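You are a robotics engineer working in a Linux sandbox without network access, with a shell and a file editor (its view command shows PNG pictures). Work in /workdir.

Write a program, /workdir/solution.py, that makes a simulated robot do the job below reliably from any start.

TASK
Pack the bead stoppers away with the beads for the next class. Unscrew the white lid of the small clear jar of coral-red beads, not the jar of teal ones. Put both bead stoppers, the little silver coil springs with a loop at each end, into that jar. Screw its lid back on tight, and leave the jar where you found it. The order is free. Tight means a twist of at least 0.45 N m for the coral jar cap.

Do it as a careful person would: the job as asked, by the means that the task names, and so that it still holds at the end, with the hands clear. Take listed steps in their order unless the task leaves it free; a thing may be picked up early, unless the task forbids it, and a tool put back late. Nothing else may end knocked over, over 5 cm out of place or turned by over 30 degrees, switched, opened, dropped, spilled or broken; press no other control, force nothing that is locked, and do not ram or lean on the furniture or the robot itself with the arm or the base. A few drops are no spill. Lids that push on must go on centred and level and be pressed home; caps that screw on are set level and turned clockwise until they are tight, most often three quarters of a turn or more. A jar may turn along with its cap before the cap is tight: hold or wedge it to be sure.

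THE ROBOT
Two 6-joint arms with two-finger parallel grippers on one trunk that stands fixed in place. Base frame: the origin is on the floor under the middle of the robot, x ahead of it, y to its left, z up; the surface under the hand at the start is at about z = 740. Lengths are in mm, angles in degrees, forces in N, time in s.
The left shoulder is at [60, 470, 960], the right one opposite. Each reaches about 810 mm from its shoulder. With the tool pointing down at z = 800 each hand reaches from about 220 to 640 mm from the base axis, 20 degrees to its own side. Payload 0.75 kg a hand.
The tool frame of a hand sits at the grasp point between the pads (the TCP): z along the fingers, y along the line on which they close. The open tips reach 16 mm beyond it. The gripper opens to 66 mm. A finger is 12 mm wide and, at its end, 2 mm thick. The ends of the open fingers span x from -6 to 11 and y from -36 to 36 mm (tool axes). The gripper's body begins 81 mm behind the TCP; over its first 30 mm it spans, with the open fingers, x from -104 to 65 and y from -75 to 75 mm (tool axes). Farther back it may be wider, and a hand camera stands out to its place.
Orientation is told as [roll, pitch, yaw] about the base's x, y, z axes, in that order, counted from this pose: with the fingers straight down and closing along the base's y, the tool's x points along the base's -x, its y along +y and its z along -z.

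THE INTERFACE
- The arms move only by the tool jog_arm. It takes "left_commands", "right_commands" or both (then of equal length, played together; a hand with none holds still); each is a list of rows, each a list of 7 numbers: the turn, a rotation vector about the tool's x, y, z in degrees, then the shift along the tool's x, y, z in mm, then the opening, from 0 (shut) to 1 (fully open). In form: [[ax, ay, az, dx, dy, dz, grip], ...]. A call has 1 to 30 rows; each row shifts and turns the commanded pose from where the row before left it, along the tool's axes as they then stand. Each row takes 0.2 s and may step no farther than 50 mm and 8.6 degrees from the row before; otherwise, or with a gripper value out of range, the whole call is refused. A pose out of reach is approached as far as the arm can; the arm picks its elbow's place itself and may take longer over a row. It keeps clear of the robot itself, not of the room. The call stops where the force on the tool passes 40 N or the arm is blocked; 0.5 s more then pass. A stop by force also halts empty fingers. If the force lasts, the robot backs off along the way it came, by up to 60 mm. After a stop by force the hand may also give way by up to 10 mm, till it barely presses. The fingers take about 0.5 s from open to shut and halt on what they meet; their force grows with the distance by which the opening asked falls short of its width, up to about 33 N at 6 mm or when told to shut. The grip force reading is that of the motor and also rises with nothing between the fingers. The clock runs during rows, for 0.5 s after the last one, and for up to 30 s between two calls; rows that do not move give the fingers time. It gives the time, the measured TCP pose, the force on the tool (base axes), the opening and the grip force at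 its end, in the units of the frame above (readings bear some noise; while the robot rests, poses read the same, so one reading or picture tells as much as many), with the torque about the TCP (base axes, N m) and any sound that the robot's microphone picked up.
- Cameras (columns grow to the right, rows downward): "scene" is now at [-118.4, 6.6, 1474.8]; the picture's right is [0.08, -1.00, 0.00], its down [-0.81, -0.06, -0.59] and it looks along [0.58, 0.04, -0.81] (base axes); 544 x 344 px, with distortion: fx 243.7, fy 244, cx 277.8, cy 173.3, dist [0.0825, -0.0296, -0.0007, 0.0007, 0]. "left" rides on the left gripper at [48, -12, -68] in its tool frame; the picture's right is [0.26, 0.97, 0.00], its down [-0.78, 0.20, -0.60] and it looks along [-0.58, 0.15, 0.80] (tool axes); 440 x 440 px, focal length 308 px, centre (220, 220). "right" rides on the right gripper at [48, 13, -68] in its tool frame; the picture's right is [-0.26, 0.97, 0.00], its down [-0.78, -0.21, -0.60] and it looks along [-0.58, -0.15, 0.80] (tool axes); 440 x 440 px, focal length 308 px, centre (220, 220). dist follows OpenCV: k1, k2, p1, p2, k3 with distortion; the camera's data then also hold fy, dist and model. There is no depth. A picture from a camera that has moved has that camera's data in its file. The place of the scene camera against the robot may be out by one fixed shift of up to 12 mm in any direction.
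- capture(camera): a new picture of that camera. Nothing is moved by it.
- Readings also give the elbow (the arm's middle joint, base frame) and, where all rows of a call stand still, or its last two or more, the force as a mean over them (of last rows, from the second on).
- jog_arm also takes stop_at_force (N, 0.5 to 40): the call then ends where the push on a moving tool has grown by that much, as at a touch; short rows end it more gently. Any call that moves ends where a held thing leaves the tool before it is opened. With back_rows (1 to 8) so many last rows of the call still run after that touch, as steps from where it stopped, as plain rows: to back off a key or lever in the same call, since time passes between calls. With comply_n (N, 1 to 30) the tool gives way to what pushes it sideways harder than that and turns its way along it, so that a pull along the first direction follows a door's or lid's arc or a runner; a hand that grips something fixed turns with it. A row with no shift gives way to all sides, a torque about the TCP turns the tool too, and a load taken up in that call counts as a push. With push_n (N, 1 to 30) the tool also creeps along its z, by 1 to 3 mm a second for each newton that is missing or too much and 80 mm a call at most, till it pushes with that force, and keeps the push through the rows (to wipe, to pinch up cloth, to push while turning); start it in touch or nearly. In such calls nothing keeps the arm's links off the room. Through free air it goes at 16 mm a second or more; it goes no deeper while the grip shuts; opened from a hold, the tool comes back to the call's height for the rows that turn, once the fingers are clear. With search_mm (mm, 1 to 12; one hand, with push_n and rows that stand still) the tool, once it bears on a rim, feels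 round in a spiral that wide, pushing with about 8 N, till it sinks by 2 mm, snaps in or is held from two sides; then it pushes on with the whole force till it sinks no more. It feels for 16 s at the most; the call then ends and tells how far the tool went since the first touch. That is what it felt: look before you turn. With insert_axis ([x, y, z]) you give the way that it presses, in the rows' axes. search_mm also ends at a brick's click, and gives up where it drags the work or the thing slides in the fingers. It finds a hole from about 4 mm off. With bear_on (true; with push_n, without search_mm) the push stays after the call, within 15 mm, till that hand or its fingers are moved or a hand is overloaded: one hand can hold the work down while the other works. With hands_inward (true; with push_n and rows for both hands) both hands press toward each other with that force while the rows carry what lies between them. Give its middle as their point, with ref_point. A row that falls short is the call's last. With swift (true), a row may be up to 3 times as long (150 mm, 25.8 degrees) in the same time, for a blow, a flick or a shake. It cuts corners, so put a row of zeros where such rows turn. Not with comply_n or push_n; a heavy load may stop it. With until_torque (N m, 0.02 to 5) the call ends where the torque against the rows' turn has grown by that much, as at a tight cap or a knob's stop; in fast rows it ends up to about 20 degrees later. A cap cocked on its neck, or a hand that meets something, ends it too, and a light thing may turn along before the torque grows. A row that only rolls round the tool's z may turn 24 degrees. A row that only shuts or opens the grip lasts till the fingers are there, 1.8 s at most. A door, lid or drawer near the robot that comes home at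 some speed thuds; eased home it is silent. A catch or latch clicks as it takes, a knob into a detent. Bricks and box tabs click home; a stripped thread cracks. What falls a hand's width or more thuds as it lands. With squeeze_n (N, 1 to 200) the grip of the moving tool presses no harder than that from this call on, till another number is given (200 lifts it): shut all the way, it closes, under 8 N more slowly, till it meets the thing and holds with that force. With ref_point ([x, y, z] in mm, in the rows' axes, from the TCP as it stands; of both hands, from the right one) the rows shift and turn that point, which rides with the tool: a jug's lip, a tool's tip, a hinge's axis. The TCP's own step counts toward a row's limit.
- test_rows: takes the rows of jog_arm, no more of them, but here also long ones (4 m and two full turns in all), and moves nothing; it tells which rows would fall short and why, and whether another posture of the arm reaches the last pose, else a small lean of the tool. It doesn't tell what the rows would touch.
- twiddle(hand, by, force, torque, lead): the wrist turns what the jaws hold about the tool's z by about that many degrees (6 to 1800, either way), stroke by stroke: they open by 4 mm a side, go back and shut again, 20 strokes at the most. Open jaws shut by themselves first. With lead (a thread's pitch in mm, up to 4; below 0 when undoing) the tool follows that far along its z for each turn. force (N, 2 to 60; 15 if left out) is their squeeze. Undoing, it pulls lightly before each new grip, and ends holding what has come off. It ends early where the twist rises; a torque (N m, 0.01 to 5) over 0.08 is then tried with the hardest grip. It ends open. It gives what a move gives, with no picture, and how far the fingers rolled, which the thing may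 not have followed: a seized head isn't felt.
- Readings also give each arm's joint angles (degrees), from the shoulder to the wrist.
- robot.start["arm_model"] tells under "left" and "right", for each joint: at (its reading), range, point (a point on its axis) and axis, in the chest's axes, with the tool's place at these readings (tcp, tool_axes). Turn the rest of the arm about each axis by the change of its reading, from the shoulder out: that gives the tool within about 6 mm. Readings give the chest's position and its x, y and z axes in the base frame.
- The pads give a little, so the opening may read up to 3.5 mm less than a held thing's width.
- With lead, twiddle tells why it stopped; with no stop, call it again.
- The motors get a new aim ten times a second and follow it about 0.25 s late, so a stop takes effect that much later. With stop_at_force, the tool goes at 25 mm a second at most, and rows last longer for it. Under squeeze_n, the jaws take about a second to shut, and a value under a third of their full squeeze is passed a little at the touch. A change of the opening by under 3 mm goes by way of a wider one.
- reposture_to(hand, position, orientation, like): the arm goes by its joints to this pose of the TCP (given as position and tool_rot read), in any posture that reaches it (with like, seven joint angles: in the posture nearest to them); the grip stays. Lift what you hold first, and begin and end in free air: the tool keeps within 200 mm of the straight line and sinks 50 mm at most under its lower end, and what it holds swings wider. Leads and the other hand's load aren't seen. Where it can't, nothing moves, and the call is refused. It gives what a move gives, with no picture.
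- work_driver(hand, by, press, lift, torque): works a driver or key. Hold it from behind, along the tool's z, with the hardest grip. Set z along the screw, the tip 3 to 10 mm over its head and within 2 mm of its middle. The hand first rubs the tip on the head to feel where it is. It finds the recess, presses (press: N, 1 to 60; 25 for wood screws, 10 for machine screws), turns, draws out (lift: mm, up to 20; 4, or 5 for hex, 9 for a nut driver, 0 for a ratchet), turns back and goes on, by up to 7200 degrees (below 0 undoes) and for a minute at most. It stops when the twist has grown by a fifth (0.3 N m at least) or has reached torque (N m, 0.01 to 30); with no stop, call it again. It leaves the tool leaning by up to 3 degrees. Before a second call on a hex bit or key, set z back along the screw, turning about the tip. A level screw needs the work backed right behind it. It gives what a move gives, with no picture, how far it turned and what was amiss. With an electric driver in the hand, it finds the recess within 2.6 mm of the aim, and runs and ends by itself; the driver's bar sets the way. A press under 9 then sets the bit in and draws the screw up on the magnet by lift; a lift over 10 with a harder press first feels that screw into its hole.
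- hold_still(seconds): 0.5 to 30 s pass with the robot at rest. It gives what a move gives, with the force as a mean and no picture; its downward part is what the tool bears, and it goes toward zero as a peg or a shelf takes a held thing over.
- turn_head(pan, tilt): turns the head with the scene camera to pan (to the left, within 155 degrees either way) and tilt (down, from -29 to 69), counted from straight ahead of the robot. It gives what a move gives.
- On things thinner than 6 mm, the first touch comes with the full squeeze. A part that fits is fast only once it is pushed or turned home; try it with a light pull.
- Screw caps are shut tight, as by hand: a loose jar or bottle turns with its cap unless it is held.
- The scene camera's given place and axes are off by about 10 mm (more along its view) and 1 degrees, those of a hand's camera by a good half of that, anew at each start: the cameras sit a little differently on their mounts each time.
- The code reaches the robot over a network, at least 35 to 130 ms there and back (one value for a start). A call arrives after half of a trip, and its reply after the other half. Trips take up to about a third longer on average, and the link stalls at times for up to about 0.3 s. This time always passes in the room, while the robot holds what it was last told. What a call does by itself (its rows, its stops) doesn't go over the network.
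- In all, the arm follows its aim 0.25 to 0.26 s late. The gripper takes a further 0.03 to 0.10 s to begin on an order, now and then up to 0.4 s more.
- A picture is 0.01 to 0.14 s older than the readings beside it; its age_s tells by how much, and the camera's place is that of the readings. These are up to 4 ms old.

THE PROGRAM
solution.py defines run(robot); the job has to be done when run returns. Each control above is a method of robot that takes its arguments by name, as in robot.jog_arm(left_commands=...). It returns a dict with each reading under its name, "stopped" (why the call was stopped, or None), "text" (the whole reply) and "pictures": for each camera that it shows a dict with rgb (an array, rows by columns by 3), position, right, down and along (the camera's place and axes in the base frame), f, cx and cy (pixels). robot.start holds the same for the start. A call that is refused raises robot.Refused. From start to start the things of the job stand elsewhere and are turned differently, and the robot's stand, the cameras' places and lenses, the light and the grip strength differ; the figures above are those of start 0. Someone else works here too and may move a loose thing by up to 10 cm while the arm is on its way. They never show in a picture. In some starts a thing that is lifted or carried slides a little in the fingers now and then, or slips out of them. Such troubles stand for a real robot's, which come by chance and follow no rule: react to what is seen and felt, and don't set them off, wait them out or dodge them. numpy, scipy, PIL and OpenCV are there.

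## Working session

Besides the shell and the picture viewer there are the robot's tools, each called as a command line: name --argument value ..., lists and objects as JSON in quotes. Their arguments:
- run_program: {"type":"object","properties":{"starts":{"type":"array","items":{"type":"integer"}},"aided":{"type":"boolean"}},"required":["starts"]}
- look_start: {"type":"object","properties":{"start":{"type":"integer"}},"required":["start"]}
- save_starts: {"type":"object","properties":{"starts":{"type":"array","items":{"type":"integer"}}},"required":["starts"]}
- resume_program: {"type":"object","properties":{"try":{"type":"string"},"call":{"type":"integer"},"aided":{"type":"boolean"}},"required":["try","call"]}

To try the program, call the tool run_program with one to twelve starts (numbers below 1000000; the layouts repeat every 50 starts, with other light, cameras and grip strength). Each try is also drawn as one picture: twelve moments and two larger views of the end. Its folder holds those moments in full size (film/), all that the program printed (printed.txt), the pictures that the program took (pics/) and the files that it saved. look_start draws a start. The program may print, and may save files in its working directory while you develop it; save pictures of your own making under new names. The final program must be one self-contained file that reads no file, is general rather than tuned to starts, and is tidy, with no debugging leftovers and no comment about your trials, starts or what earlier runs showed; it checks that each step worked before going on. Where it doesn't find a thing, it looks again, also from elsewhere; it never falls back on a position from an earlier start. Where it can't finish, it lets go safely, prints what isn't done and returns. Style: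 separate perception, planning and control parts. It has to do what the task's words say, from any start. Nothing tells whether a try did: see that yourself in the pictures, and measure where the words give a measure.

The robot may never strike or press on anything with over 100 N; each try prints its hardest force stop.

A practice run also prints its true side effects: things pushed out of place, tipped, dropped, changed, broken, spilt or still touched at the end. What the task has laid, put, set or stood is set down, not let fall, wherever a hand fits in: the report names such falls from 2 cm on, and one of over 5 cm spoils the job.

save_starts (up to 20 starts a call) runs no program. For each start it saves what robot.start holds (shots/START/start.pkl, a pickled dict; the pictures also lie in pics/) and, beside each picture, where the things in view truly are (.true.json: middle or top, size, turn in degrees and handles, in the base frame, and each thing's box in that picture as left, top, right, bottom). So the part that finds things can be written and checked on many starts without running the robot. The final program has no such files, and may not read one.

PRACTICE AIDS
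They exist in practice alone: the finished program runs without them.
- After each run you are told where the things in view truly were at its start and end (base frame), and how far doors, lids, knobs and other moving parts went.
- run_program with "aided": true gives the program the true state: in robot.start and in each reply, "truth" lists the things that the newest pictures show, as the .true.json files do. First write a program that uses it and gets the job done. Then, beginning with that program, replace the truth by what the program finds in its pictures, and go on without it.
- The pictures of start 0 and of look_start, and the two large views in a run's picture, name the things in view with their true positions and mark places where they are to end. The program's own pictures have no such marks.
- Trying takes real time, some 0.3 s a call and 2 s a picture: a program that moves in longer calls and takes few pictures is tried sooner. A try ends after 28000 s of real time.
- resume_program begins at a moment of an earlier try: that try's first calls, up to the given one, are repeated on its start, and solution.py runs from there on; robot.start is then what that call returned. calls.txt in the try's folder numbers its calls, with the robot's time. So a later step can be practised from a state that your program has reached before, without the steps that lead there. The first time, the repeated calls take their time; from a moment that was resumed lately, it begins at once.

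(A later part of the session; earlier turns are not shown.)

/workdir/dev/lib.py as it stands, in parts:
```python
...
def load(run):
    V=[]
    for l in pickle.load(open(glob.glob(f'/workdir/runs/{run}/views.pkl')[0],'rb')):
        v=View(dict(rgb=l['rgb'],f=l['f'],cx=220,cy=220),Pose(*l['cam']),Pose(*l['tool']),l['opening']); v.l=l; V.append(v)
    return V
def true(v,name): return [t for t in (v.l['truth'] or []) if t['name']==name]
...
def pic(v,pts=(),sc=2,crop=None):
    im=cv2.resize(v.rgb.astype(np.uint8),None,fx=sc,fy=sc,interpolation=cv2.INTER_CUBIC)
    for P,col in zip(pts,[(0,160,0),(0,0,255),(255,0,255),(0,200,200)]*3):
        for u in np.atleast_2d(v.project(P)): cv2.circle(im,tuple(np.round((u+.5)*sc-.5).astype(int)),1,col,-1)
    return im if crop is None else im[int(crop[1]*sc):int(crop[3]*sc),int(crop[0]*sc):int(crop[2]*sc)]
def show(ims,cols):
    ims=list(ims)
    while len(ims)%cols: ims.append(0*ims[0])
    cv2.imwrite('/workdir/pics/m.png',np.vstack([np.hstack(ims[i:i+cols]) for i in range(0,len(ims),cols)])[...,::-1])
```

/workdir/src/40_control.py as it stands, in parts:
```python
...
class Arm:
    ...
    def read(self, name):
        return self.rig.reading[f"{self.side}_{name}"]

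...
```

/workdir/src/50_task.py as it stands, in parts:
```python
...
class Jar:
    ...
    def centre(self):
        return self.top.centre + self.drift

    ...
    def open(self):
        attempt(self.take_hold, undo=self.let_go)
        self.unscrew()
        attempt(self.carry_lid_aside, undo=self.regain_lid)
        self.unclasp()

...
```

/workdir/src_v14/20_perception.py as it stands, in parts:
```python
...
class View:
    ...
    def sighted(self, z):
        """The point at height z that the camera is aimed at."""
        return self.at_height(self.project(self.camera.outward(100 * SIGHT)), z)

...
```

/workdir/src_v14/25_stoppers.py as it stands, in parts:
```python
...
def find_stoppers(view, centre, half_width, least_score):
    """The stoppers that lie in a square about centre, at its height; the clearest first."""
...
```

```bash
cd /workdir; cat src/10_head.py; awk 'length>120{print FILENAME": "FNR": "length}' src/*.py; cat dev/probe_rake.py; grep -n "not seen" -B8 -A8 runs/067_start20/printed.txt | cut -c1-220
```

```text
"""Put the two bead stoppers into the jar of coral beads and screw its lid back on.

The left hand holds the jar from the side while the right hand turns the lid from above. The right hand keeps the lid
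while the left one fetches the stoppers. A stopper that the left hand can't get at is passed over by the right one, with
the jar closed meanwhile. The parts: geometry, perception, planning, control, the job. Lengths are in mm, angles in
degrees, torques in N m.
"""
import contextlib
import functools
import itertools

import cv2
import numpy as np
from scipy.ndimage import map_coordinates
from scipy.optimize import least_squares
from scipy.spatial.transform import Rotation

# The things of the job
TABLE_Z = 740.0
LID_RADIUS, LID_HEIGHT, LID_BEVEL = 28.5, 11.4, 0.6
JAR_RADIUS, JAR_HEIGHT, MOUTH_RADIUS = 28.0, 72.0, 22.5
RIM_OVER_LID = 2.5                      # heights on the jar count from the middle of the closed lid
BEADS_RADIUS, BEADS_UNDER_LID = 24.5, 53.0
BLOCK_SIZE = 60.0                       # the cube on which the jar stands
LID_Z = TABLE_Z + BLOCK_SIZE + JAR_HEIGHT - RIM_OVER_LID
COIL_LENGTH, COIL_RADIUS = 12.5, 4.6
LOOP_MIDDLE, LOOP_RADII = np.array([12.15, 3.0, -2.35]), (5.45, 7.6)    # from the coil's middle, x along its axis

# The gripper, in its tool frame
FULL_OPENING = 66.0
TIP_Z = 16.0
TIP_NEAR_X, TIP_FAR_X, TIP_THICKNESS = 7.5, -2.25, 2.25
NEAR_SLOPE, FAR_SLOPE, OUTER_SLOPE, INNER_SLOPE = 0.214, 0.342, 0.407, 0.091
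PAD_X = (TIP_NEAR_X + TIP_FAR_X) / 2
BODY_BOXES = (((-32, 25), (-75, 75), (-105, -75)), ((-110, -25), (-24, 24), (-140, -90)),       # rail, boom
              ((-35, 35), (-28, 28), (-200, -100)), ((20, 65), (-28, 28), (-95, -58)))          # motor, camera
BASE_FRONT_X, BASE_TOP_Z = 170.0, 828.0         # the plate that carries the arms

UP = np.array([0.0, 0.0, 1.0])
FINGERS_DOWN = np.diag([-1.0, 1.0, -1.0])


class Failure(Exception):
    """A step of the job could not be done."""


# ---------------------------------------------------------------------------------------------------------------------
# Geometry
# ---------------------------------------------------------------------------------------------------------------------

def unit(v):
    return v / np.linalg.norm(v, axis=-1, keepdims=True)


def turn(rotation_vector):
    return Rotation.from_rotvec(rotation_vector, degrees=True).as_matrix()


def turn_vector(matrix):
    return Rotation.from_matrix(matrix).as_rotvec(degrees=True)


def attitude(roll, pitch, yaw):
    return Rotation.from_euler("xyz", [roll, pitch, yaw], degrees=True).as_matrix() @ FINGERS_DOWN


def attitude_angles(matrix):
    return Rotation.from_matrix(matrix @ FINGERS_DOWN).as_euler("xyz", degrees=True)


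def angle_between(a, b):
    return np.degrees(np.arctan2(np.linalg.norm(np.cross(a, b)), np.dot(a, b)))


def turn_onto(a, b):
    """The smallest rotation that takes direction a to direction b."""
    normal = np.cross(a, b)
    return turn(normal / (np.linalg.norm(normal) + 1e-12) * angle_between(a, b))


def bearing(v):
    return np.degrees(np.arctan2(v[1], v[0]))


def wrapped(angle, period=360.0):
    return (angle + period / 2) % period - period / 2


class Pose:
    """A place p and axes R (as columns)."""

    def __init__(self, p, R):
        self.p, self.R = np.array(p, float), np.array(R, float)

    def __matmul__(self, other):
        return Pose(self.outward(other.p), self.R @ other.R)

    def inverse(self):
        return Pose(-self.R.T @ self.p, self.R.T)

    def outward(self, points):
        return np.asarray(points, float) @ self.R.T + self.p

    def inward(self, points):
        return (np.asarray(points, float) - self.p) @ self.R

    def shifted(self, shift):
        return Pose(self.p + shift, self.R)

    def advanced(self, distance):
        return self.shifted(self.R[:, 2] * distance)

    def rolled(self, angle):
        return Pose(self.p, self.R @ turn(UP * angle))

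    @classmethod
    def placing(cls, local_point, target, R):
        """The pose with axes R that has its local_point at target."""
        return cls(target - R @ np.asarray(local_point, float), R)


class Kinematics:
    """Forward and inverse kinematics of one arm, from the robot's own description."""

    TURN_WEIGHT = 3.0                   # mm that count as much as one degree
    FOREARM_WEIGHT = np.array([0, 0, 0, 0.2, 0, 0])     # keeps the forearm from whirling when the wrist is straight

    def __init__(self, start, side):
        model = start["arm_model"][side]
        chest = Pose(start["chest position"], np.array(start["chest axes"]).T)
        self.moving = [i for i, (low, high) in enumerate(model["range"]) if high > low]
        self.zero = np.array(model["at"])[self.moving]
        self.limits = np.array(model["range"])[self.moving]
        self.points = chest.outward(np.array(model["point"])[self.moving])
        self.axes = unit(np.array(model["axis"])[self.moving] @ chest.R.T)
        self.tool = chest @ Pose(model["tcp"], turn(turn_vector(np.array(model["tool_axes"]).T)))
        self.shoulder, elbow, wrist = self.points[[1, 2, 4]]
        self.arm_length = np.linalg.norm(elbow - self.shoulder) + np.linalg.norm(wrist - elbow)
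        self.hand_length = np.linalg.norm(self.tool.p - wrist)

    def forward(self, joints):
        return self._pose_and_jacobian(joints)[0]

    def _pose_and_jacobian(self, joints):
        link, points, axes = Pose(np.zeros(3), np.eye(3)), [], []
        for point, axis, R in zip(self.points, self.axes, turn(self.axes * (joints - self.zero)[:, None])):
            points.append(link.outward(point))
            axes.append(link.R @ axis)
            link = link @ Pose(point - R @ point, R)
        pose, axes = link @ self.tool, np.array(axes)
        return pose, np.vstack([np.radians(np.cross(axes, pose.p - np.array(points))).T, self.TURN_WEIGHT * axes.T])

    def inverse(self, target, seed):
        """The joint angles for target that are nearest to seed."""
        joints = np.array(seed, float)
        unrolled = joints - np.clip(joints, -20, 20)
        for _ in range(80):
            pose, jacobian = self._pose_and_jacobian(joints)
            error = np.r_[target.p - pose.p, self.TURN_WEIGHT * turn_vector(target.R @ pose.R.T)]
            step = np.linalg.solve(jacobian.T @ jacobian + np.diag(self.FOREARM_WEIGHT ** 2 + 0.05),
                                   jacobian.T @ error - self.FOREARM_WEIGHT ** 2 * (joints - unrolled))
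            joints += step * min(1.0, 12 / (np.abs(step).max() + 1e-9))
            if np.abs(step).max() < 0.003:
                break
        return joints

    def posture(self, target):
        """The joint angles for target with the elbow up and the forearm unrolled."""
        waist = self.zero[0] + self.axes[0][2] * wrapped(
            bearing(target.p - self.shoulder) - bearing(self.points[4] - self.shoulder))
        seeds = ([waist, 35, 90, 0, wrist, roll] for wrist, roll in itertools.product((60, -50), (0, 110, -110)))
        found = [self.inverse(target, seed) for seed in seeds]
        found = [np.r_[q[:3], wrapped(q[3:])] for q in found]
        costs = [abs(q[3]) + 20 * np.linalg.norm(self.forward(q).p - target.p) + 500 * (q[2] < 12) for q in found]
        return found[int(np.argmin(costs))]

    def sweep(self, start, goal, height_power=1):
        """Joint angles from start to goal, such that the tool's distance from the waist changes evenly, and its height
        with that power of the share of the way."""
        def spot(pose):
            return np.array([np.linalg.norm((pose.p - self.shoulder)[:2]), pose.p[2]])

        here, there = self.forward(start), self.forward(goal)
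        count = int(max(np.abs(goal - start).max() / 6, np.linalg.norm((there.p - here.p) * [1, 1, height_power]) / 28,
                        np.linalg.norm(turn_vector(there.R @ here.R.T)) / 6)) + 1
        path = []
        for share in np.arange(1, count) / count:
            joints = start + share * (goal - start)
            pose = self.forward(joints)
            out, up = spot(here) + share ** np.array([1, height_power]) * (spot(there) - spot(here)) - spot(pose)
            path.append(self.inverse(pose.shifted(unit((pose.p - self.shoulder) * [1, 1, 0]) * out + UP * up), joints))
        return path + [goal]


def _truth_near(p):
    T = [t for t in LOG[-1]['truth'] or [] if 'stopper' in t['name']]
    return min(T, key=lambda t: np.linalg.norm((np.array(t['centre']) - p)[:2])) if T else None
def _lay(arm, spot, axes):
    arm.rise()
    pose = pick_pose(spot, axes)
    arm.swing(at_travel_height(pose)); arm.settle(pose.shifted(UP * 28), 4)
    arm.move(pose.shifted(UP * 16), step=4, pressing=True); arm.touch_down(rows=9)
    arm.set_grip(arm.opening + 16); arm.rise(); arm.set_grip(FULL_OPENING)
def _do(job):
    left, right, jar = job.left, job.right, job.jar
    for arm in (left, right):
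        arm.renew_aim(); arm.calibrate_camera()
    job.packer.note(left.look(), half_width=220)
    c = jar.find(); jar.top = Mark(right, c)
    rng = np.random.default_rng(int(c[0] * 1000))
    job.packer.fetch(); place = job.packer.lay_down(left.kinematics.shoulder + [-300, 0, 0])
    for n in range(8):
        left.swing_joints(left.rest_joints)
        job.helper.hints, job.helper.given_up = [place], []
        if job.helper.fetch() is None: print('right has nothing'); return
        view = job.helper.look_at(c * [1, 1, 0] + [0, 60, 745]); c = jar.centre_in(view); jar.top = Mark(right, c)
        for _ in range(300):
            s = Stopper(np.r_[c[:2] + [rng.uniform(-60, 100), rng.uniform(50, 170)], 744.6], rng.uniform(0, 180))
            if plan_pick(left.kinematics, s, c) is None and plan_rake(left.kinematics, s, c) is not None:
                axes = plan_pick(right.kinematics, s, c)
                if axes is not None and clearance(pick_pose(s, axes), hand_points(35), c) > 20: break
        else: print('no place'); return
        _lay(right, s, axes); right.swing_joints(right.rest_joints)
        view = job.packer.look_at(s.centre); t0 = _truth_near(s.centre)
        found = [f for f in job.packer.note(view) if np.linalg.norm(f.centre - s.centre) < 50]
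        if not found: print('not seen'); place = s.centre; continue
        j = jar.centre_in(view); plan = plan_rake(left.kinematics, found[0], j); v0 = len(LOG)
        j0 = [t['centre'] for t in LOG[-1]['truth'] if t['name'] == 'coral bead jar']
        place = job.packer.rake(found[0], j)
        view = job.packer.look_at(place); t1 = _truth_near(place)
        j1 = [t['centre'] for t in LOG[-1]['truth'] if t['name'] == 'coral bead jar']
        if plan and t1:
            d = np.array(t1['centre']) - t0['centre']; u = plan[1]
            line = f"rake {n} at {(np.array(t0['centre']) - j0[0])[:2].round()} sl {np.degrees(np.arcsin(-plan[0][2, 0])):.0f} hand {wrapped(bearing(plan[0][:, 1]) + 90 - bearing(u), 180):.0f} mis {wrapped(t0['yaw'] + 90 - bearing(u), 180):.0f} went {d @ u:.0f} side {np.cross(u, d)[2]:.0f} mis {wrapped(t1['yaw'] + 90 - bearing(u), 180):.0f} t{t1['tilt']} jar {np.linalg.norm(np.subtract(j1[0], j0[0])) if j1 else -1:.0f} v{v0}"
        else: line = f'rake {n} no plan or not in view'
        print(line); note('## OUTCOME', line)
        if t1: place = np.array(t1['centre'], float)
Job.do = _do
1-rake 0 at [ 41. 158.] sl 15 hand 0 mis 5 went 112 side -14 mis -65 t0 jar 0 v13
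2-rake 1 at [-53. 109.] sl -20 hand -0 mis 4 went 72 side 2 mis 10 t0 jar 0 v21
3-rake 2 at [ 0. 83.] sl 40 hand 0 mis 13 went 74 side -6 mis 4 t0 jar 0 v29
4:not seen
5-rake 4 at [  2. 137.] sl 25 hand 0 mis 10 went 73 side 1 mis 7 t0 jar 0 v46
6-rake 5 at [57. 97.] sl 40 hand -40 mis -11 went 78 side 8 mis -21 t0 jar 0 v58
7-rake 6 at [ 55. 137.] sl 35 hand 0 mis 17 went 71 side 0 mis 17 t0 jar 0 v66
8-rake 7 at [ 24. 125.] sl 30 hand 0 mis 26 went 79 side -7 mis 33 t0 jar 0 v74
9:Not done: the lid is untouched; 2 of 2 stoppers were not seen to go into the jar.
```

```bash
cd /workdir; cat dev/sheet.py; cat dev/dbg.py; cat dev/lib.py | head -60; grep -n "v3[3-9]\|v4[0-2]" runs/067_start20/trace.txt | cut -c1-200 | head -40
```

```text
import sys, glob, os, cv2, numpy as np
d, lo, hi, cols, size = sys.argv[1], int(sys.argv[2]), int(sys.argv[3]), int(sys.argv[4]), int(sys.argv[5])
ims=[]
for f in sorted(glob.glob(d+'/pics/*.png')):
    n=int(os.path.basename(f).split('_')[0])
    if lo<=n<=hi:
        im=cv2.resize(cv2.imread(f),(size,size),interpolation=cv2.INTER_AREA)
        cv2.putText(im,os.path.basename(f)[:-4],(3,14),0,0.5,(255,0,0),2); ims.append(im)
while len(ims)%cols: ims.append(np.zeros_like(ims[0]))
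cv2.imwrite(sys.argv[6] if len(sys.argv)>6 else '/workdir/pics/m.png', np.vstack([np.hstack(ims[i:i+cols]) for i in range(0,len(ims),cols)]))


import pickle as _pk, re as _re
np.set_printoptions(suppress=True, linewidth=220, precision=1)
LOG = []
def say(*a): print(*a)
def tr(rig, name): return [t for t in rig.reading.get('truth', []) if t['name'] == name]
def trs(rig):
    return ' '.join(f"{n[-7:]}{t['centre']}y{t['yaw']:.0f}t{t['tilt']}".replace('.0', '') for n in ('coral bead jar', 'coral jar cap', 'spring bead stopper') for t in tr(rig, n))
_look = Arm.look
def _logged_look(self):
    v = _look(self)
    LOG.append(dict(side=self.side, rgb=v.rgb.astype(np.uint8), cam=(v.camera.p, v.camera.R), tool=(v.tool.p, v.tool.R), opening=v.opening,
                    f=v.focal[0], truth=self.rig.reading.get('truth'), time=self.rig.reading['time'], lean=self.lean))
    return v
Arm.look = _logged_look
def dump(): _pk.dump(LOG, open('views.pkl', 'wb'))
CALLS=[]
_call=Rig.call
def _logged_call(self,control,**a):
    r=_call(self,control,**a)
    if control!='capture': CALLS.append(dict(control=control,args=a,reply={k:v for k,v in r.items() if k not in('pictures','truth')}))
    return r
Rig.call=_logged_call
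def dump(): _pk.dump(LOG, open('views.pkl', 'wb')); _pk.dump(CALLS, open('calls.pkl', 'wb'))
import sys,pickle,json,time,glob
exec(''.join(open('/workdir/src/'+f).read() for f in ('10_head.py','20_perception.py','25_stoppers.py','30_planning.py')))
np.set_printoptions(suppress=True,linewidth=200,precision=1)
def load(run):
    V=[]
    for l in pickle.load(open(glob.glob(f'/workdir/runs/{run}/views.pkl')[0],'rb')):
        v=View(dict(rgb=l['rgb'],f=l['f'],cx=220,cy=220),Pose(*l['cam']),Pose(*l['tool']),l['opening']); v.l=l; V.append(v)
    return V
def true(v,name): return [t for t in (v.l['truth'] or []) if t['name']==name]
def circle(c,r,n=60):
    a=np.linspace(0,2*np.pi,n,endpoint=False); return c+r*np.c_[np.cos(a),np.sin(a),0*a]
def pic(v,pts=(),sc=2,crop=None):
    im=cv2.resize(v.rgb.astype(np.uint8),None,fx=sc,fy=sc,interpolation=cv2.INTER_CUBIC)
    for P,col in zip(pts,[(0,160,0),(0,0,255),(255,0,255),(0,200,200)]*3):
        for u in np.atleast_2d(v.project(P)): cv2.circle(im,tuple(np.round((u+.5)*sc-.5).astype(int)),1,col,-1)
    return im if crop is None else im[int(crop[1]*sc):int(crop[3]*sc),int(crop[0]*sc):int(crop[2]*sc)]
def show(ims,cols):
    ims=list(ims)
    while len(ims)%cols: ims.append(0*ims[0])
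    cv2.imwrite('/workdir/pics/m.png',np.vstack([np.hstack(ims[i:i+cols]) for i in range(0,len(ims),cols)])[...,::-1])
110:   track st[443.2 -47.1 745.4] h43 r15 s0.149 [ 4.2  0.6 39.8] v33
112:   track st[443.4 -46.4 744.7] h43 r15 s0.134 [ 3.5  0.6 26.3] v34
114:447 come_down  op 65.8/25.2 v34  
116:450 pinch st[443.4 -46.4 744.7] h43 r15 s0.134 op 65.8/14.1 v34  
117:453 pick mid[ 2.8 -0.  11.4] op 65.8/14.1 v34  ead jar[400, -200, 836]y-90t0 jar cap[400, -200, 869]y-90t0 stopper[444, -43, 793]y41t0 stopper[367, -50, 745]y35t0
118:453 try_for mid[ 2.8 -0.  11.4] op 65.8/14.1 v34  
119:453 fetch mid[ 2.8 -0.  11.4] op 65.8/14.1 v34  
125:459 centre_in [ 402.3 -205.8  869.5] op 65.8/0.0 v35  
128:489 note  op 65.8/65.9 v36  
129:502 note  op 65.8/65.9 v37  
130:508 note  op 65.8/65.9 v38  
131:513 note  op 65.8/65.9 v39  
132:518 note st[371.  -59.4 744.6] h38 r15 s0.142 st[361.7 -16.4 744.6] h221 r105 s0.101 op 65.8/65.9 v40  
133:518 centre_in [ 404.9 -205.2  869.5] op 65.8/65.9 v40  
135:   track st[367.9 -57.4 751. ] h38 r15 s0.176 [ 3.2  3.8 66. ] v41
137:   track st[368.3 -56.9 747. ] h36 r15 s0.167 [ 1.8 -0.  42. ] v42
```

```bash
cd /workdir; cat src/25_stoppers.py
```

```text
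# --- The stoppers ----------------------------------------------------------------------------------------------------

RESTING_ROLLS = (15.0, 105.0, 195.0, 242.0)     # about the coil's axis: the loops lie level, stand up or slant down
COMPASS = ring(1.0, 24)[:, :2]


class Stopper:
    """The middle of a stopper's coil, the bearing of its axis, how well the picture fits it, and its roll."""

    def __init__(self, centre, heading, score=0.0, roll=RESTING_ROLLS[0]):
        self.centre, self.heading, self.score, self.roll = np.array(centre, float), heading, score, roll


@functools.lru_cache(maxsize=1000)
def stopper_outline(heading, roll):
    """Points round both ends of the coil and along each of the two loops, from the coil's middle."""
    c, s, zero = ring(1.0, 36).T
    coil = [np.c_[zero + end * COIL_LENGTH / 2, COIL_RADIUS * c, COIL_RADIUS * s] for end in (-1, 1)]
    loops = [np.c_[LOOP_RADII[0] * c, LOOP_RADII[1] * s, zero] + LOOP_MIDDLE * [end, 1, 1] for end in (-1, 1)]
    axes = turn(UP * heading) @ turn([roll, 0.0, 0.0])
    return np.vstack(coil) @ axes.T, np.array(loops) @ axes.T


def hull_radii(spots):
    """How far the convex hull of these spots reaches from the origin in each direction of the compass."""
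    return 1 / (COMPASS @ COMPASS.T / (spots @ COMPASS.T).max(0)).max(1)[:, None]


def square_of_shifts(half_width, count):
    return np.array(list(itertools.product(np.linspace(-half_width, half_width, count), repeat=2)))


class Patch:
    """A square of the picture, spread at pitch mm a pixel on a plane through centre that is level or else faces the
    camera. Its maps tell how much each spot looks like a coil, like wire, and like anything but bare wood."""

    def __init__(self, view, centre, half_width, pitch, level=False):
        self.sight, self.pitch, self.middle = centre - view.camera.p, pitch, int(half_width / pitch)
        self.plane = Pose(centre, np.eye(3) if level else turn_onto(UP, -self.sight))
        rows, columns = np.mgrid[-self.middle:self.middle + 1, -self.middle:self.middle + 1] * pitch
        self.off_centre = np.maximum(np.abs(rows), np.abs(columns))
        self.points = self.plane.outward(np.stack([columns, rows, 0 * rows], -1))
        pixels = view.project(self.points).astype(np.float32)
        clear = cv2.remap(view.clear_mask(2).astype(np.uint8), pixels, None, cv2.INTER_NEAREST) > 0
        clear &= view.camera.inward(self.points)[..., 2] > 30
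        rgb = cv2.remap(view.rgb, pixels, None, cv2.INTER_LINEAR, borderMode=cv2.BORDER_REPLICATE)
        rgb[~clear] = np.median(rgb[clear], 0) if clear.any() else 0
        wood, nearby = (cv2.medianBlur(rgb.astype(np.uint8), 2 * int(radius / pitch) + 1) + 5.0 for radius in (14, 2.5))
        ratio = (rgb + 5) / wood
        dark, metal = 1 - ratio[..., 0], ratio[..., 2] - ratio[..., 0]
        thin = np.abs(1 - (rgb[..., 0] + 5) / nearby[..., 0])
        wire = np.minimum(np.maximum(metal, -0.05) + 0.5 * thin, 0.25) * clear
        self.coil = blurred((np.clip(dark, -0.1, 0.7) + 0.7 * np.clip(metal, -0.05, 0.4)) * clear, 0.8 / pitch)
        self.wire = blurred(wire, 0.5 / pitch) - blurred(wire, 2.0 / pitch)
        self.clutter = np.where(clear, np.clip(np.abs(dark) + np.abs(metal) - 0.08, 0, 0.4), 0.2)
        self.on_wood = clear & (wood[..., 0] > np.maximum(1.08 * wood[..., 2], 0.42 * np.percentile(wood[..., 0], 75)))

    def blobs(self, half_width, count, clutter_weight):
        """The places within half_width of the centre that look most like a coil."""
        coil, wide_coil, clutter = (blurred(image, sigma / self.pitch) for image, sigma in
                                    ((self.coil, 2.4), (self.coil, 8), (self.clutter, 14)))
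        likeness = (coil - wide_coil - clutter_weight * clutter) * (self.on_wood & (self.off_centre <= half_width))
        places = []
        while len(places) < count and likeness.max() > 0.05:
            places.append(self.points[np.unravel_index(likeness.argmax(), likeness.shape)])
            likeness[np.linalg.norm(self.points - places[-1], axis=2) < 11] = 0
        return places

    def spots(self, offsets):
        """Where points at these offsets from the centre show in the patch."""
        local = offsets @ self.plane.R
        return local[..., :2] / (1 - local[..., 2:] / np.linalg.norm(self.sight))

    def read(self, image, spots, shifts):
        """A map's values at these spots (rows) for each of these shifts (columns)."""
        pixels = self.middle + (spots[:, None] + shifts) / self.pitch
        return cv2.remap(image, pixels.astype(np.float32), None, cv2.INTER_LINEAR)

    def scores(self, heading, roll, size, shifts):
        """How well a stopper fits at each shift, if it looks size times as large as it would at the centre: its coil
        has to stand out on all sides, and both loops have to show where neither the coil nor the table hides them."""
        coil, loops = stopper_outline(heading, roll)
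        coil = self.spots(size * coil)
        radii = hull_radii(coil)
        contrast = sum(weight * self.read(self.coil, COMPASS * radius, shifts) for weight, radius in
                       ((0.6, radii - 1.2), (0.4, radii / 2), (-1.0, radii + 2.2)))
        sides, wires = contrast.reshape(6, 4, -1).mean(1), []
        for loop in loops:
            wire = self.spots(size * loop)
            beyond_coil = (wire @ COMPASS.T - (coil @ COMPASS.T).max(0)).max(1) > 1.2
            lengths = np.linalg.norm(wire - np.roll(wire, 1, 0), axis=1) * (beyond_coil & (loop[:, 2] > -6.2))
            total = lengths.sum() + 1e-6
            wires.append(lengths @ self.read(self.wire, wire, shifts) / np.sqrt(total * max(total, 20.0)))
        coil_score, wire_score = ((np.mean(parts, 0) + np.min(parts, 0)) / 2 for parts in (sides, wires))
        return np.sqrt(np.maximum(coil_score, 0) * np.maximum(wire_score + 0.01, 0))

    def mean_around(self, image, heading, roll, size, shift):
        """A map's mean in a band around such a stopper."""
        coil, loops = stopper_outline(heading, roll)
        radii = hull_radii(self.spots(size * np.vstack([coil, *loops])))
        return np.mean([self.read(image.astype(np.float32), COMPASS * (radii + gap), shift) for gap in (3, 5, 7)])


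def fit_stopper(view, place, close):
    """The stopper that best fits the picture about that place. In a close picture its size tells how far off it is.
    It scores less without the table around it, and from afar also if the table there isn't bare."""
    patch = Patch(view, place, 44, 0.4 if close else 0.7)

    def fit(heading, roll, size, shifts):
        height = view.camera.p[2] + patch.sight[2] / size - TABLE_Z - 2 * COIL_RADIUS
        scores = patch.scores(heading, roll, size, shifts) / (1 + (height / 45) ** 2)
        return scores.max(), heading, roll, size, tuple(shifts[scores.argmax()])

    sizes, shifts = (0.88, 0.96, 1.04, 1.13) if close else (1.02,), square_of_shifts(4.2, 13)
    best = max(fit(*choice, shifts) for choice in itertools.product(np.arange(0, 360, 7.5), RESTING_ROLLS, sizes))
    for fineness in (1.0, 0.4) if close else (1.0,):
        _, heading, roll, size, shift = best
        best = max(fit(heading + 4 * fineness * a, roll, size * (1 + 0.04 * fineness * b),
                       shift + square_of_shifts(1.5 * fineness, 7)) for a in (-1, 0, 1) for b in range(-2, 3))
    score, heading, roll, size, shift = best
    score -= patch.mean_around(0.1 * ~patch.on_wood if close else patch.clutter, heading, roll, size, shift)
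    z = np.clip(view.camera.p[2] + patch.sight[2] / size, TABLE_Z + COIL_RADIUS, TABLE_Z + 25) if close else place[2]
    return Stopper(view.at_height(view.project(patch.plane.outward([*shift, 0.0])), z), heading, score, roll)


def find_stoppers(view, centre, half_width, least_score):
    """The stoppers that lie in a square about centre, at its height; the clearest first."""
    places = Patch(view, centre, half_width + 25, 1.0, level=True).blobs(half_width, 9, clutter_weight=1.0)
    found = []
    for stopper in sorted((fit_stopper(view, place, close=False) for place in places), key=lambda s: -s.score):
        if stopper.score > least_score and all(np.linalg.norm(stopper.centre - other.centre) > 22 for other in found):
            found.append(stopper)
    return found


def track_stopper(view, guess, spread, least_score):
    """The stopper near the guess in a close picture, and rather one that lies as guessed; None if there is none."""
    def merit(stopper):
        return stopper.score * (2 - min(abs(wrapped(stopper.heading - guess.heading, 180)) / 30, 1))

    places = Patch(view, guess.centre, spread + 25, 0.7).blobs(spread + 3, 3, clutter_weight=0.0)
    found = [fit_stopper(view, place, close=True) for place in places]
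    return max((stopper for stopper in found if stopper.score > least_score), key=merit, default=None)


def find_bare_spot(view, centre, half_width):
    """The point of a square about centre that has the most bare table around it and is near the centre."""
    patch = Patch(view, centre, half_width + 40, 2.0, level=True)
    clutter = cv2.blur(np.where(patch.on_wood, patch.clutter, 0.4).astype(np.float32), (41, 41))
    cost = clutter + 1e-4 * np.linalg.norm(patch.points - centre, axis=2)
    cost[patch.off_centre > half_width] = np.inf
    return patch.points[np.unravel_index(cost.argmin(), cost.shape)]
```

```bash
cd /workdir; cat > /tmp/t.py <<'E'
exec(open('/workdir/dev/lib.py').read())
V=load('067_start20')
for i in (35,36,37,38,39):
    v=V[i-1] 
    print(i,v.l['side'],[(t['centre'],t['yaw'],t['tilt']) for t in true(v,'spring bead stopper')])
    if i>35: print([(s.centre.round(),round(s.score,3)) for s in find_stoppers(v,v.sighted(744.6),160,0.02)])
show([pic(V[i-1],[np.array([t['centre'] for t in true(V[i-1],'spring bead stopper')] or [[0,0,0]])],1) for i in (36,37,38,39)],2)
E
python3 /tmp/t.py
```

```text
35 right [([441.0, -42.0, 745.0], 43.0, 0), ([367.0, -50.0, 745.0], 35.0, 0)]
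36 right [([360.0, -9.0, 748.0], -139.0, 90), ([367.0, -50.0, 745.0], 35.0, 0)]
[(array([368., -62., 745.]), np.float64(0.162)), (array([361., -20., 745.]), np.float64(0.064)), (array([ 428., -181.,  745.]), np.float64(0.031))]
37 left [([360.0, -9.0, 748.0], -139.0, 90), ([367.0, -50.0, 745.0], 35.0, 0)]
[(array([581.,  -3., 745.]), np.float64(0.038)), (array([635.,   7., 745.]), np.float64(0.02))]
38 right [([360.0, -9.0, 748.0], -139.0, 90), ([367.0, -50.0, 745.0], 35.0, 0)]
[(array([590., -43., 745.]), np.float64(0.041)), (array([641., -13., 745.]), np.float64(0.023)), (array([549., -58., 745.]), np.float64(0.022))]
39 right [([360.0, -9.0, 748.0], -139.0, 90), ([367.0, -50.0, 745.0], 35.0, 0)]
[]
```

View /workdir/pics/m.png

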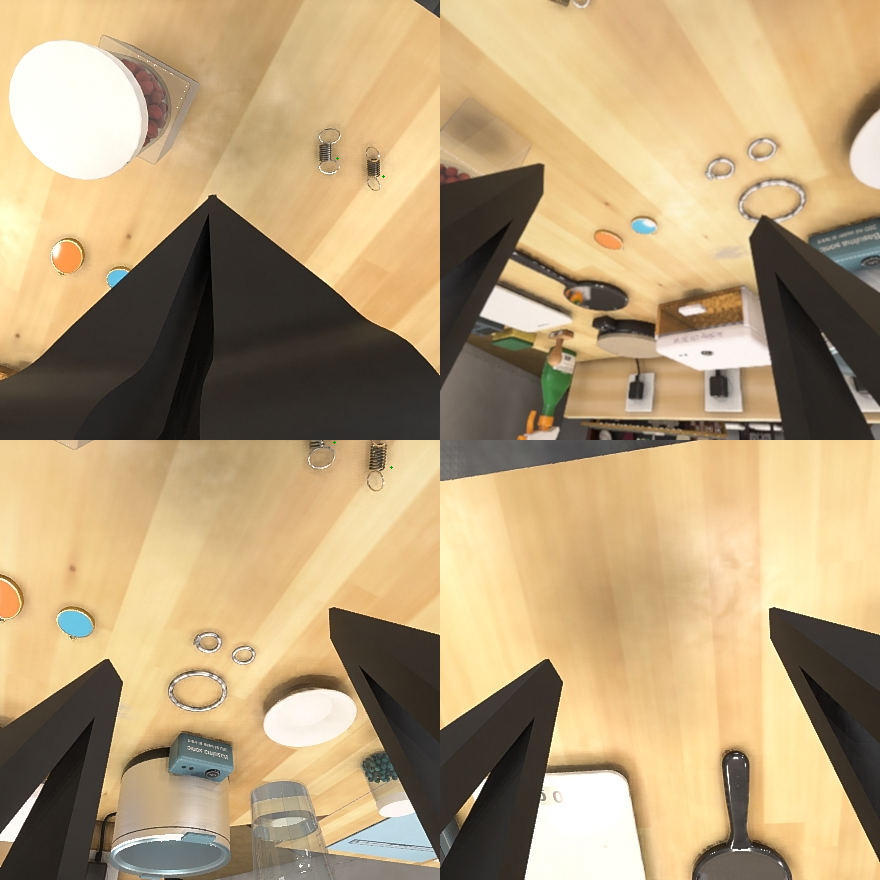

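```bash
cd /workdir; ./build.sh src/50_task.py; cp solution.py /tmp/clean.py; python3 - <<'E'
import ast,re
src=open('/tmp/clean.py').read(); t=ast.parse(src)
names=set()
for n in ast.walk(t):
    if isinstance(n,(ast.FunctionDef,ast.ClassDef)): names.add(n.name)
    if isinstance(n,ast.Name) and isinstance(n.ctx,ast.Store): names.add(n.id)
    if isinstance(n,ast.Attribute) and isinstance(n.ctx,ast.Store): names.add(n.attr)
    if isinstance(n,ast.arg): names.add(n.arg)
print([n for n in names if len(re.findall(r'\b'+n+r'\b',src))<2])
for f in ast.walk(t):
    if isinstance(f,ast.FunctionDef):
        st={n.id for n in ast.walk(f) if isinstance(n,ast.Name) and isinstance(n.ctx,ast.Store)}|{a.arg for a in f.args.args}
        ld={n.id for n in ast.walk(f) if isinstance(n,ast.Name) and isinstance(n.ctx,ast.Load)}
        if st-ld-{'_','self','cls'}: print(f.name,st-ld)
E
cat dev/probe_drops.py; ./build.sh src/50_task.py dev/dbg.py dev/trace.py dev/probe_drops.py
```

```text
1907 solution.py
['run', '__matmul__']


_IGNORE = []
_fs = find_stoppers
def find_stoppers(view, centre, half_width, least_score):
    found = _fs(view, centre, half_width, least_score)
    return [s for s in found if all(np.linalg.norm((s.centre - p)[:2]) > 42 for p in _IGNORE)]
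def _drop_on_way(arm, jar, rng):
    arm.renew_aim()
    target = jar.front_pose
    path = plan_low_way(arm.kinematics, arm.joints, arm.as_read(target), jar.centre)
    if path is None:
        arm.rise(); path = arm.kinematics.sweep(arm.joints, arm.kinematics.posture(arm.as_read(target)))
    k = max(0, len(path) - int(rng.integers(*BACK)))
    play = arm.play
    def opened(rows, **o):
        rows = [list(r) for r in rows]
        for r in rows[k:]: r[6] = 0.45
        return play(rows, **o)
    arm.play = opened
    try: arm._follow(path)
    finally: del arm.play
    arm.set_grip(FULL_OPENING); arm.rise()
    return arm.kinematics.forward(path[min(k + 1, len(path) - 1)]).p
def _seen(v0):
    return [t for l in LOG[v0:] for t in l['truth'] or [] if 'stopper' in t['name'] and all(np.linalg.norm((np.array(t['centre']) - p)[:2]) > 3 for p in _IGNORE)]
def _do(job):
    left, right, jar = job.left, job.right, job.jar; rig = jar.rig
    for arm in (left, right):
        arm.renew_aim(); arm.calibrate_camera()
    job.packer.note(left.look(), half_width=220)
    attempt(jar.take_hold, undo=jar.let_go); jar.let_go(); right.stand_aside(jar.centre)
    true_jar = lambda: np.array([t['centre'] for l in LOG for t in l['truth'] or [] if t['name'] == 'coral bead jar'][-1])
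    rng = np.random.default_rng(int(jar.centre[0] * 1000))
    load = job.packer.fetch()
    firsts = [np.array(t['centre']) for t in _seen(0)]
    _IGNORE[:] = [p for p in firsts if np.linalg.norm((p - left.pose.p)[:2]) > 25][:1]
    spare = list(_IGNORE)
    for n in range(DROPS):
        if load is None: break
        at = _drop_on_way(left, jar, rng)
        for p in (job.packer, job.helper): p.hints, p.examined, p.given_up, p.misjudged = [], [], [], None
        v0, j0 = len(LOG), true_jar()
        note('## DROP', n, at)
        left.swing(jar.front_pose)
        job.packer.hints = [np.r_[at[:2], 744.7]]
        load, how = job.packer.fetch(), 'left'
        if load is None:
            how = 'right'
            if job.pass_over(): load = job.packer.fetch()
        seen = _seen(v0)
        line = f"drop {n} {seen and ((np.array(seen[0]['centre']) - j0).round().astype(int).tolist(), int(seen[0]['yaw']), seen[0]['tilt'])} {how if load is not None else 'LOST'} views {v0}+{len(LOG) - v0} jar moved {np.linalg.norm(true_jar() - j0):.0f}"
        note('## OUTCOME', line); print(line)
        if load is None and spare:
            _IGNORE[:] = [np.array(seen[-1]['centre'])] if seen else []
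            right.swing_joints(right.rest_joints)
            job.packer.hints, job.packer.given_up, spare = spare, [], []
            load = job.packer.fetch()
DROPS, BACK = 6, (3, 10)
Job.do = _do
2057 solution.py
```

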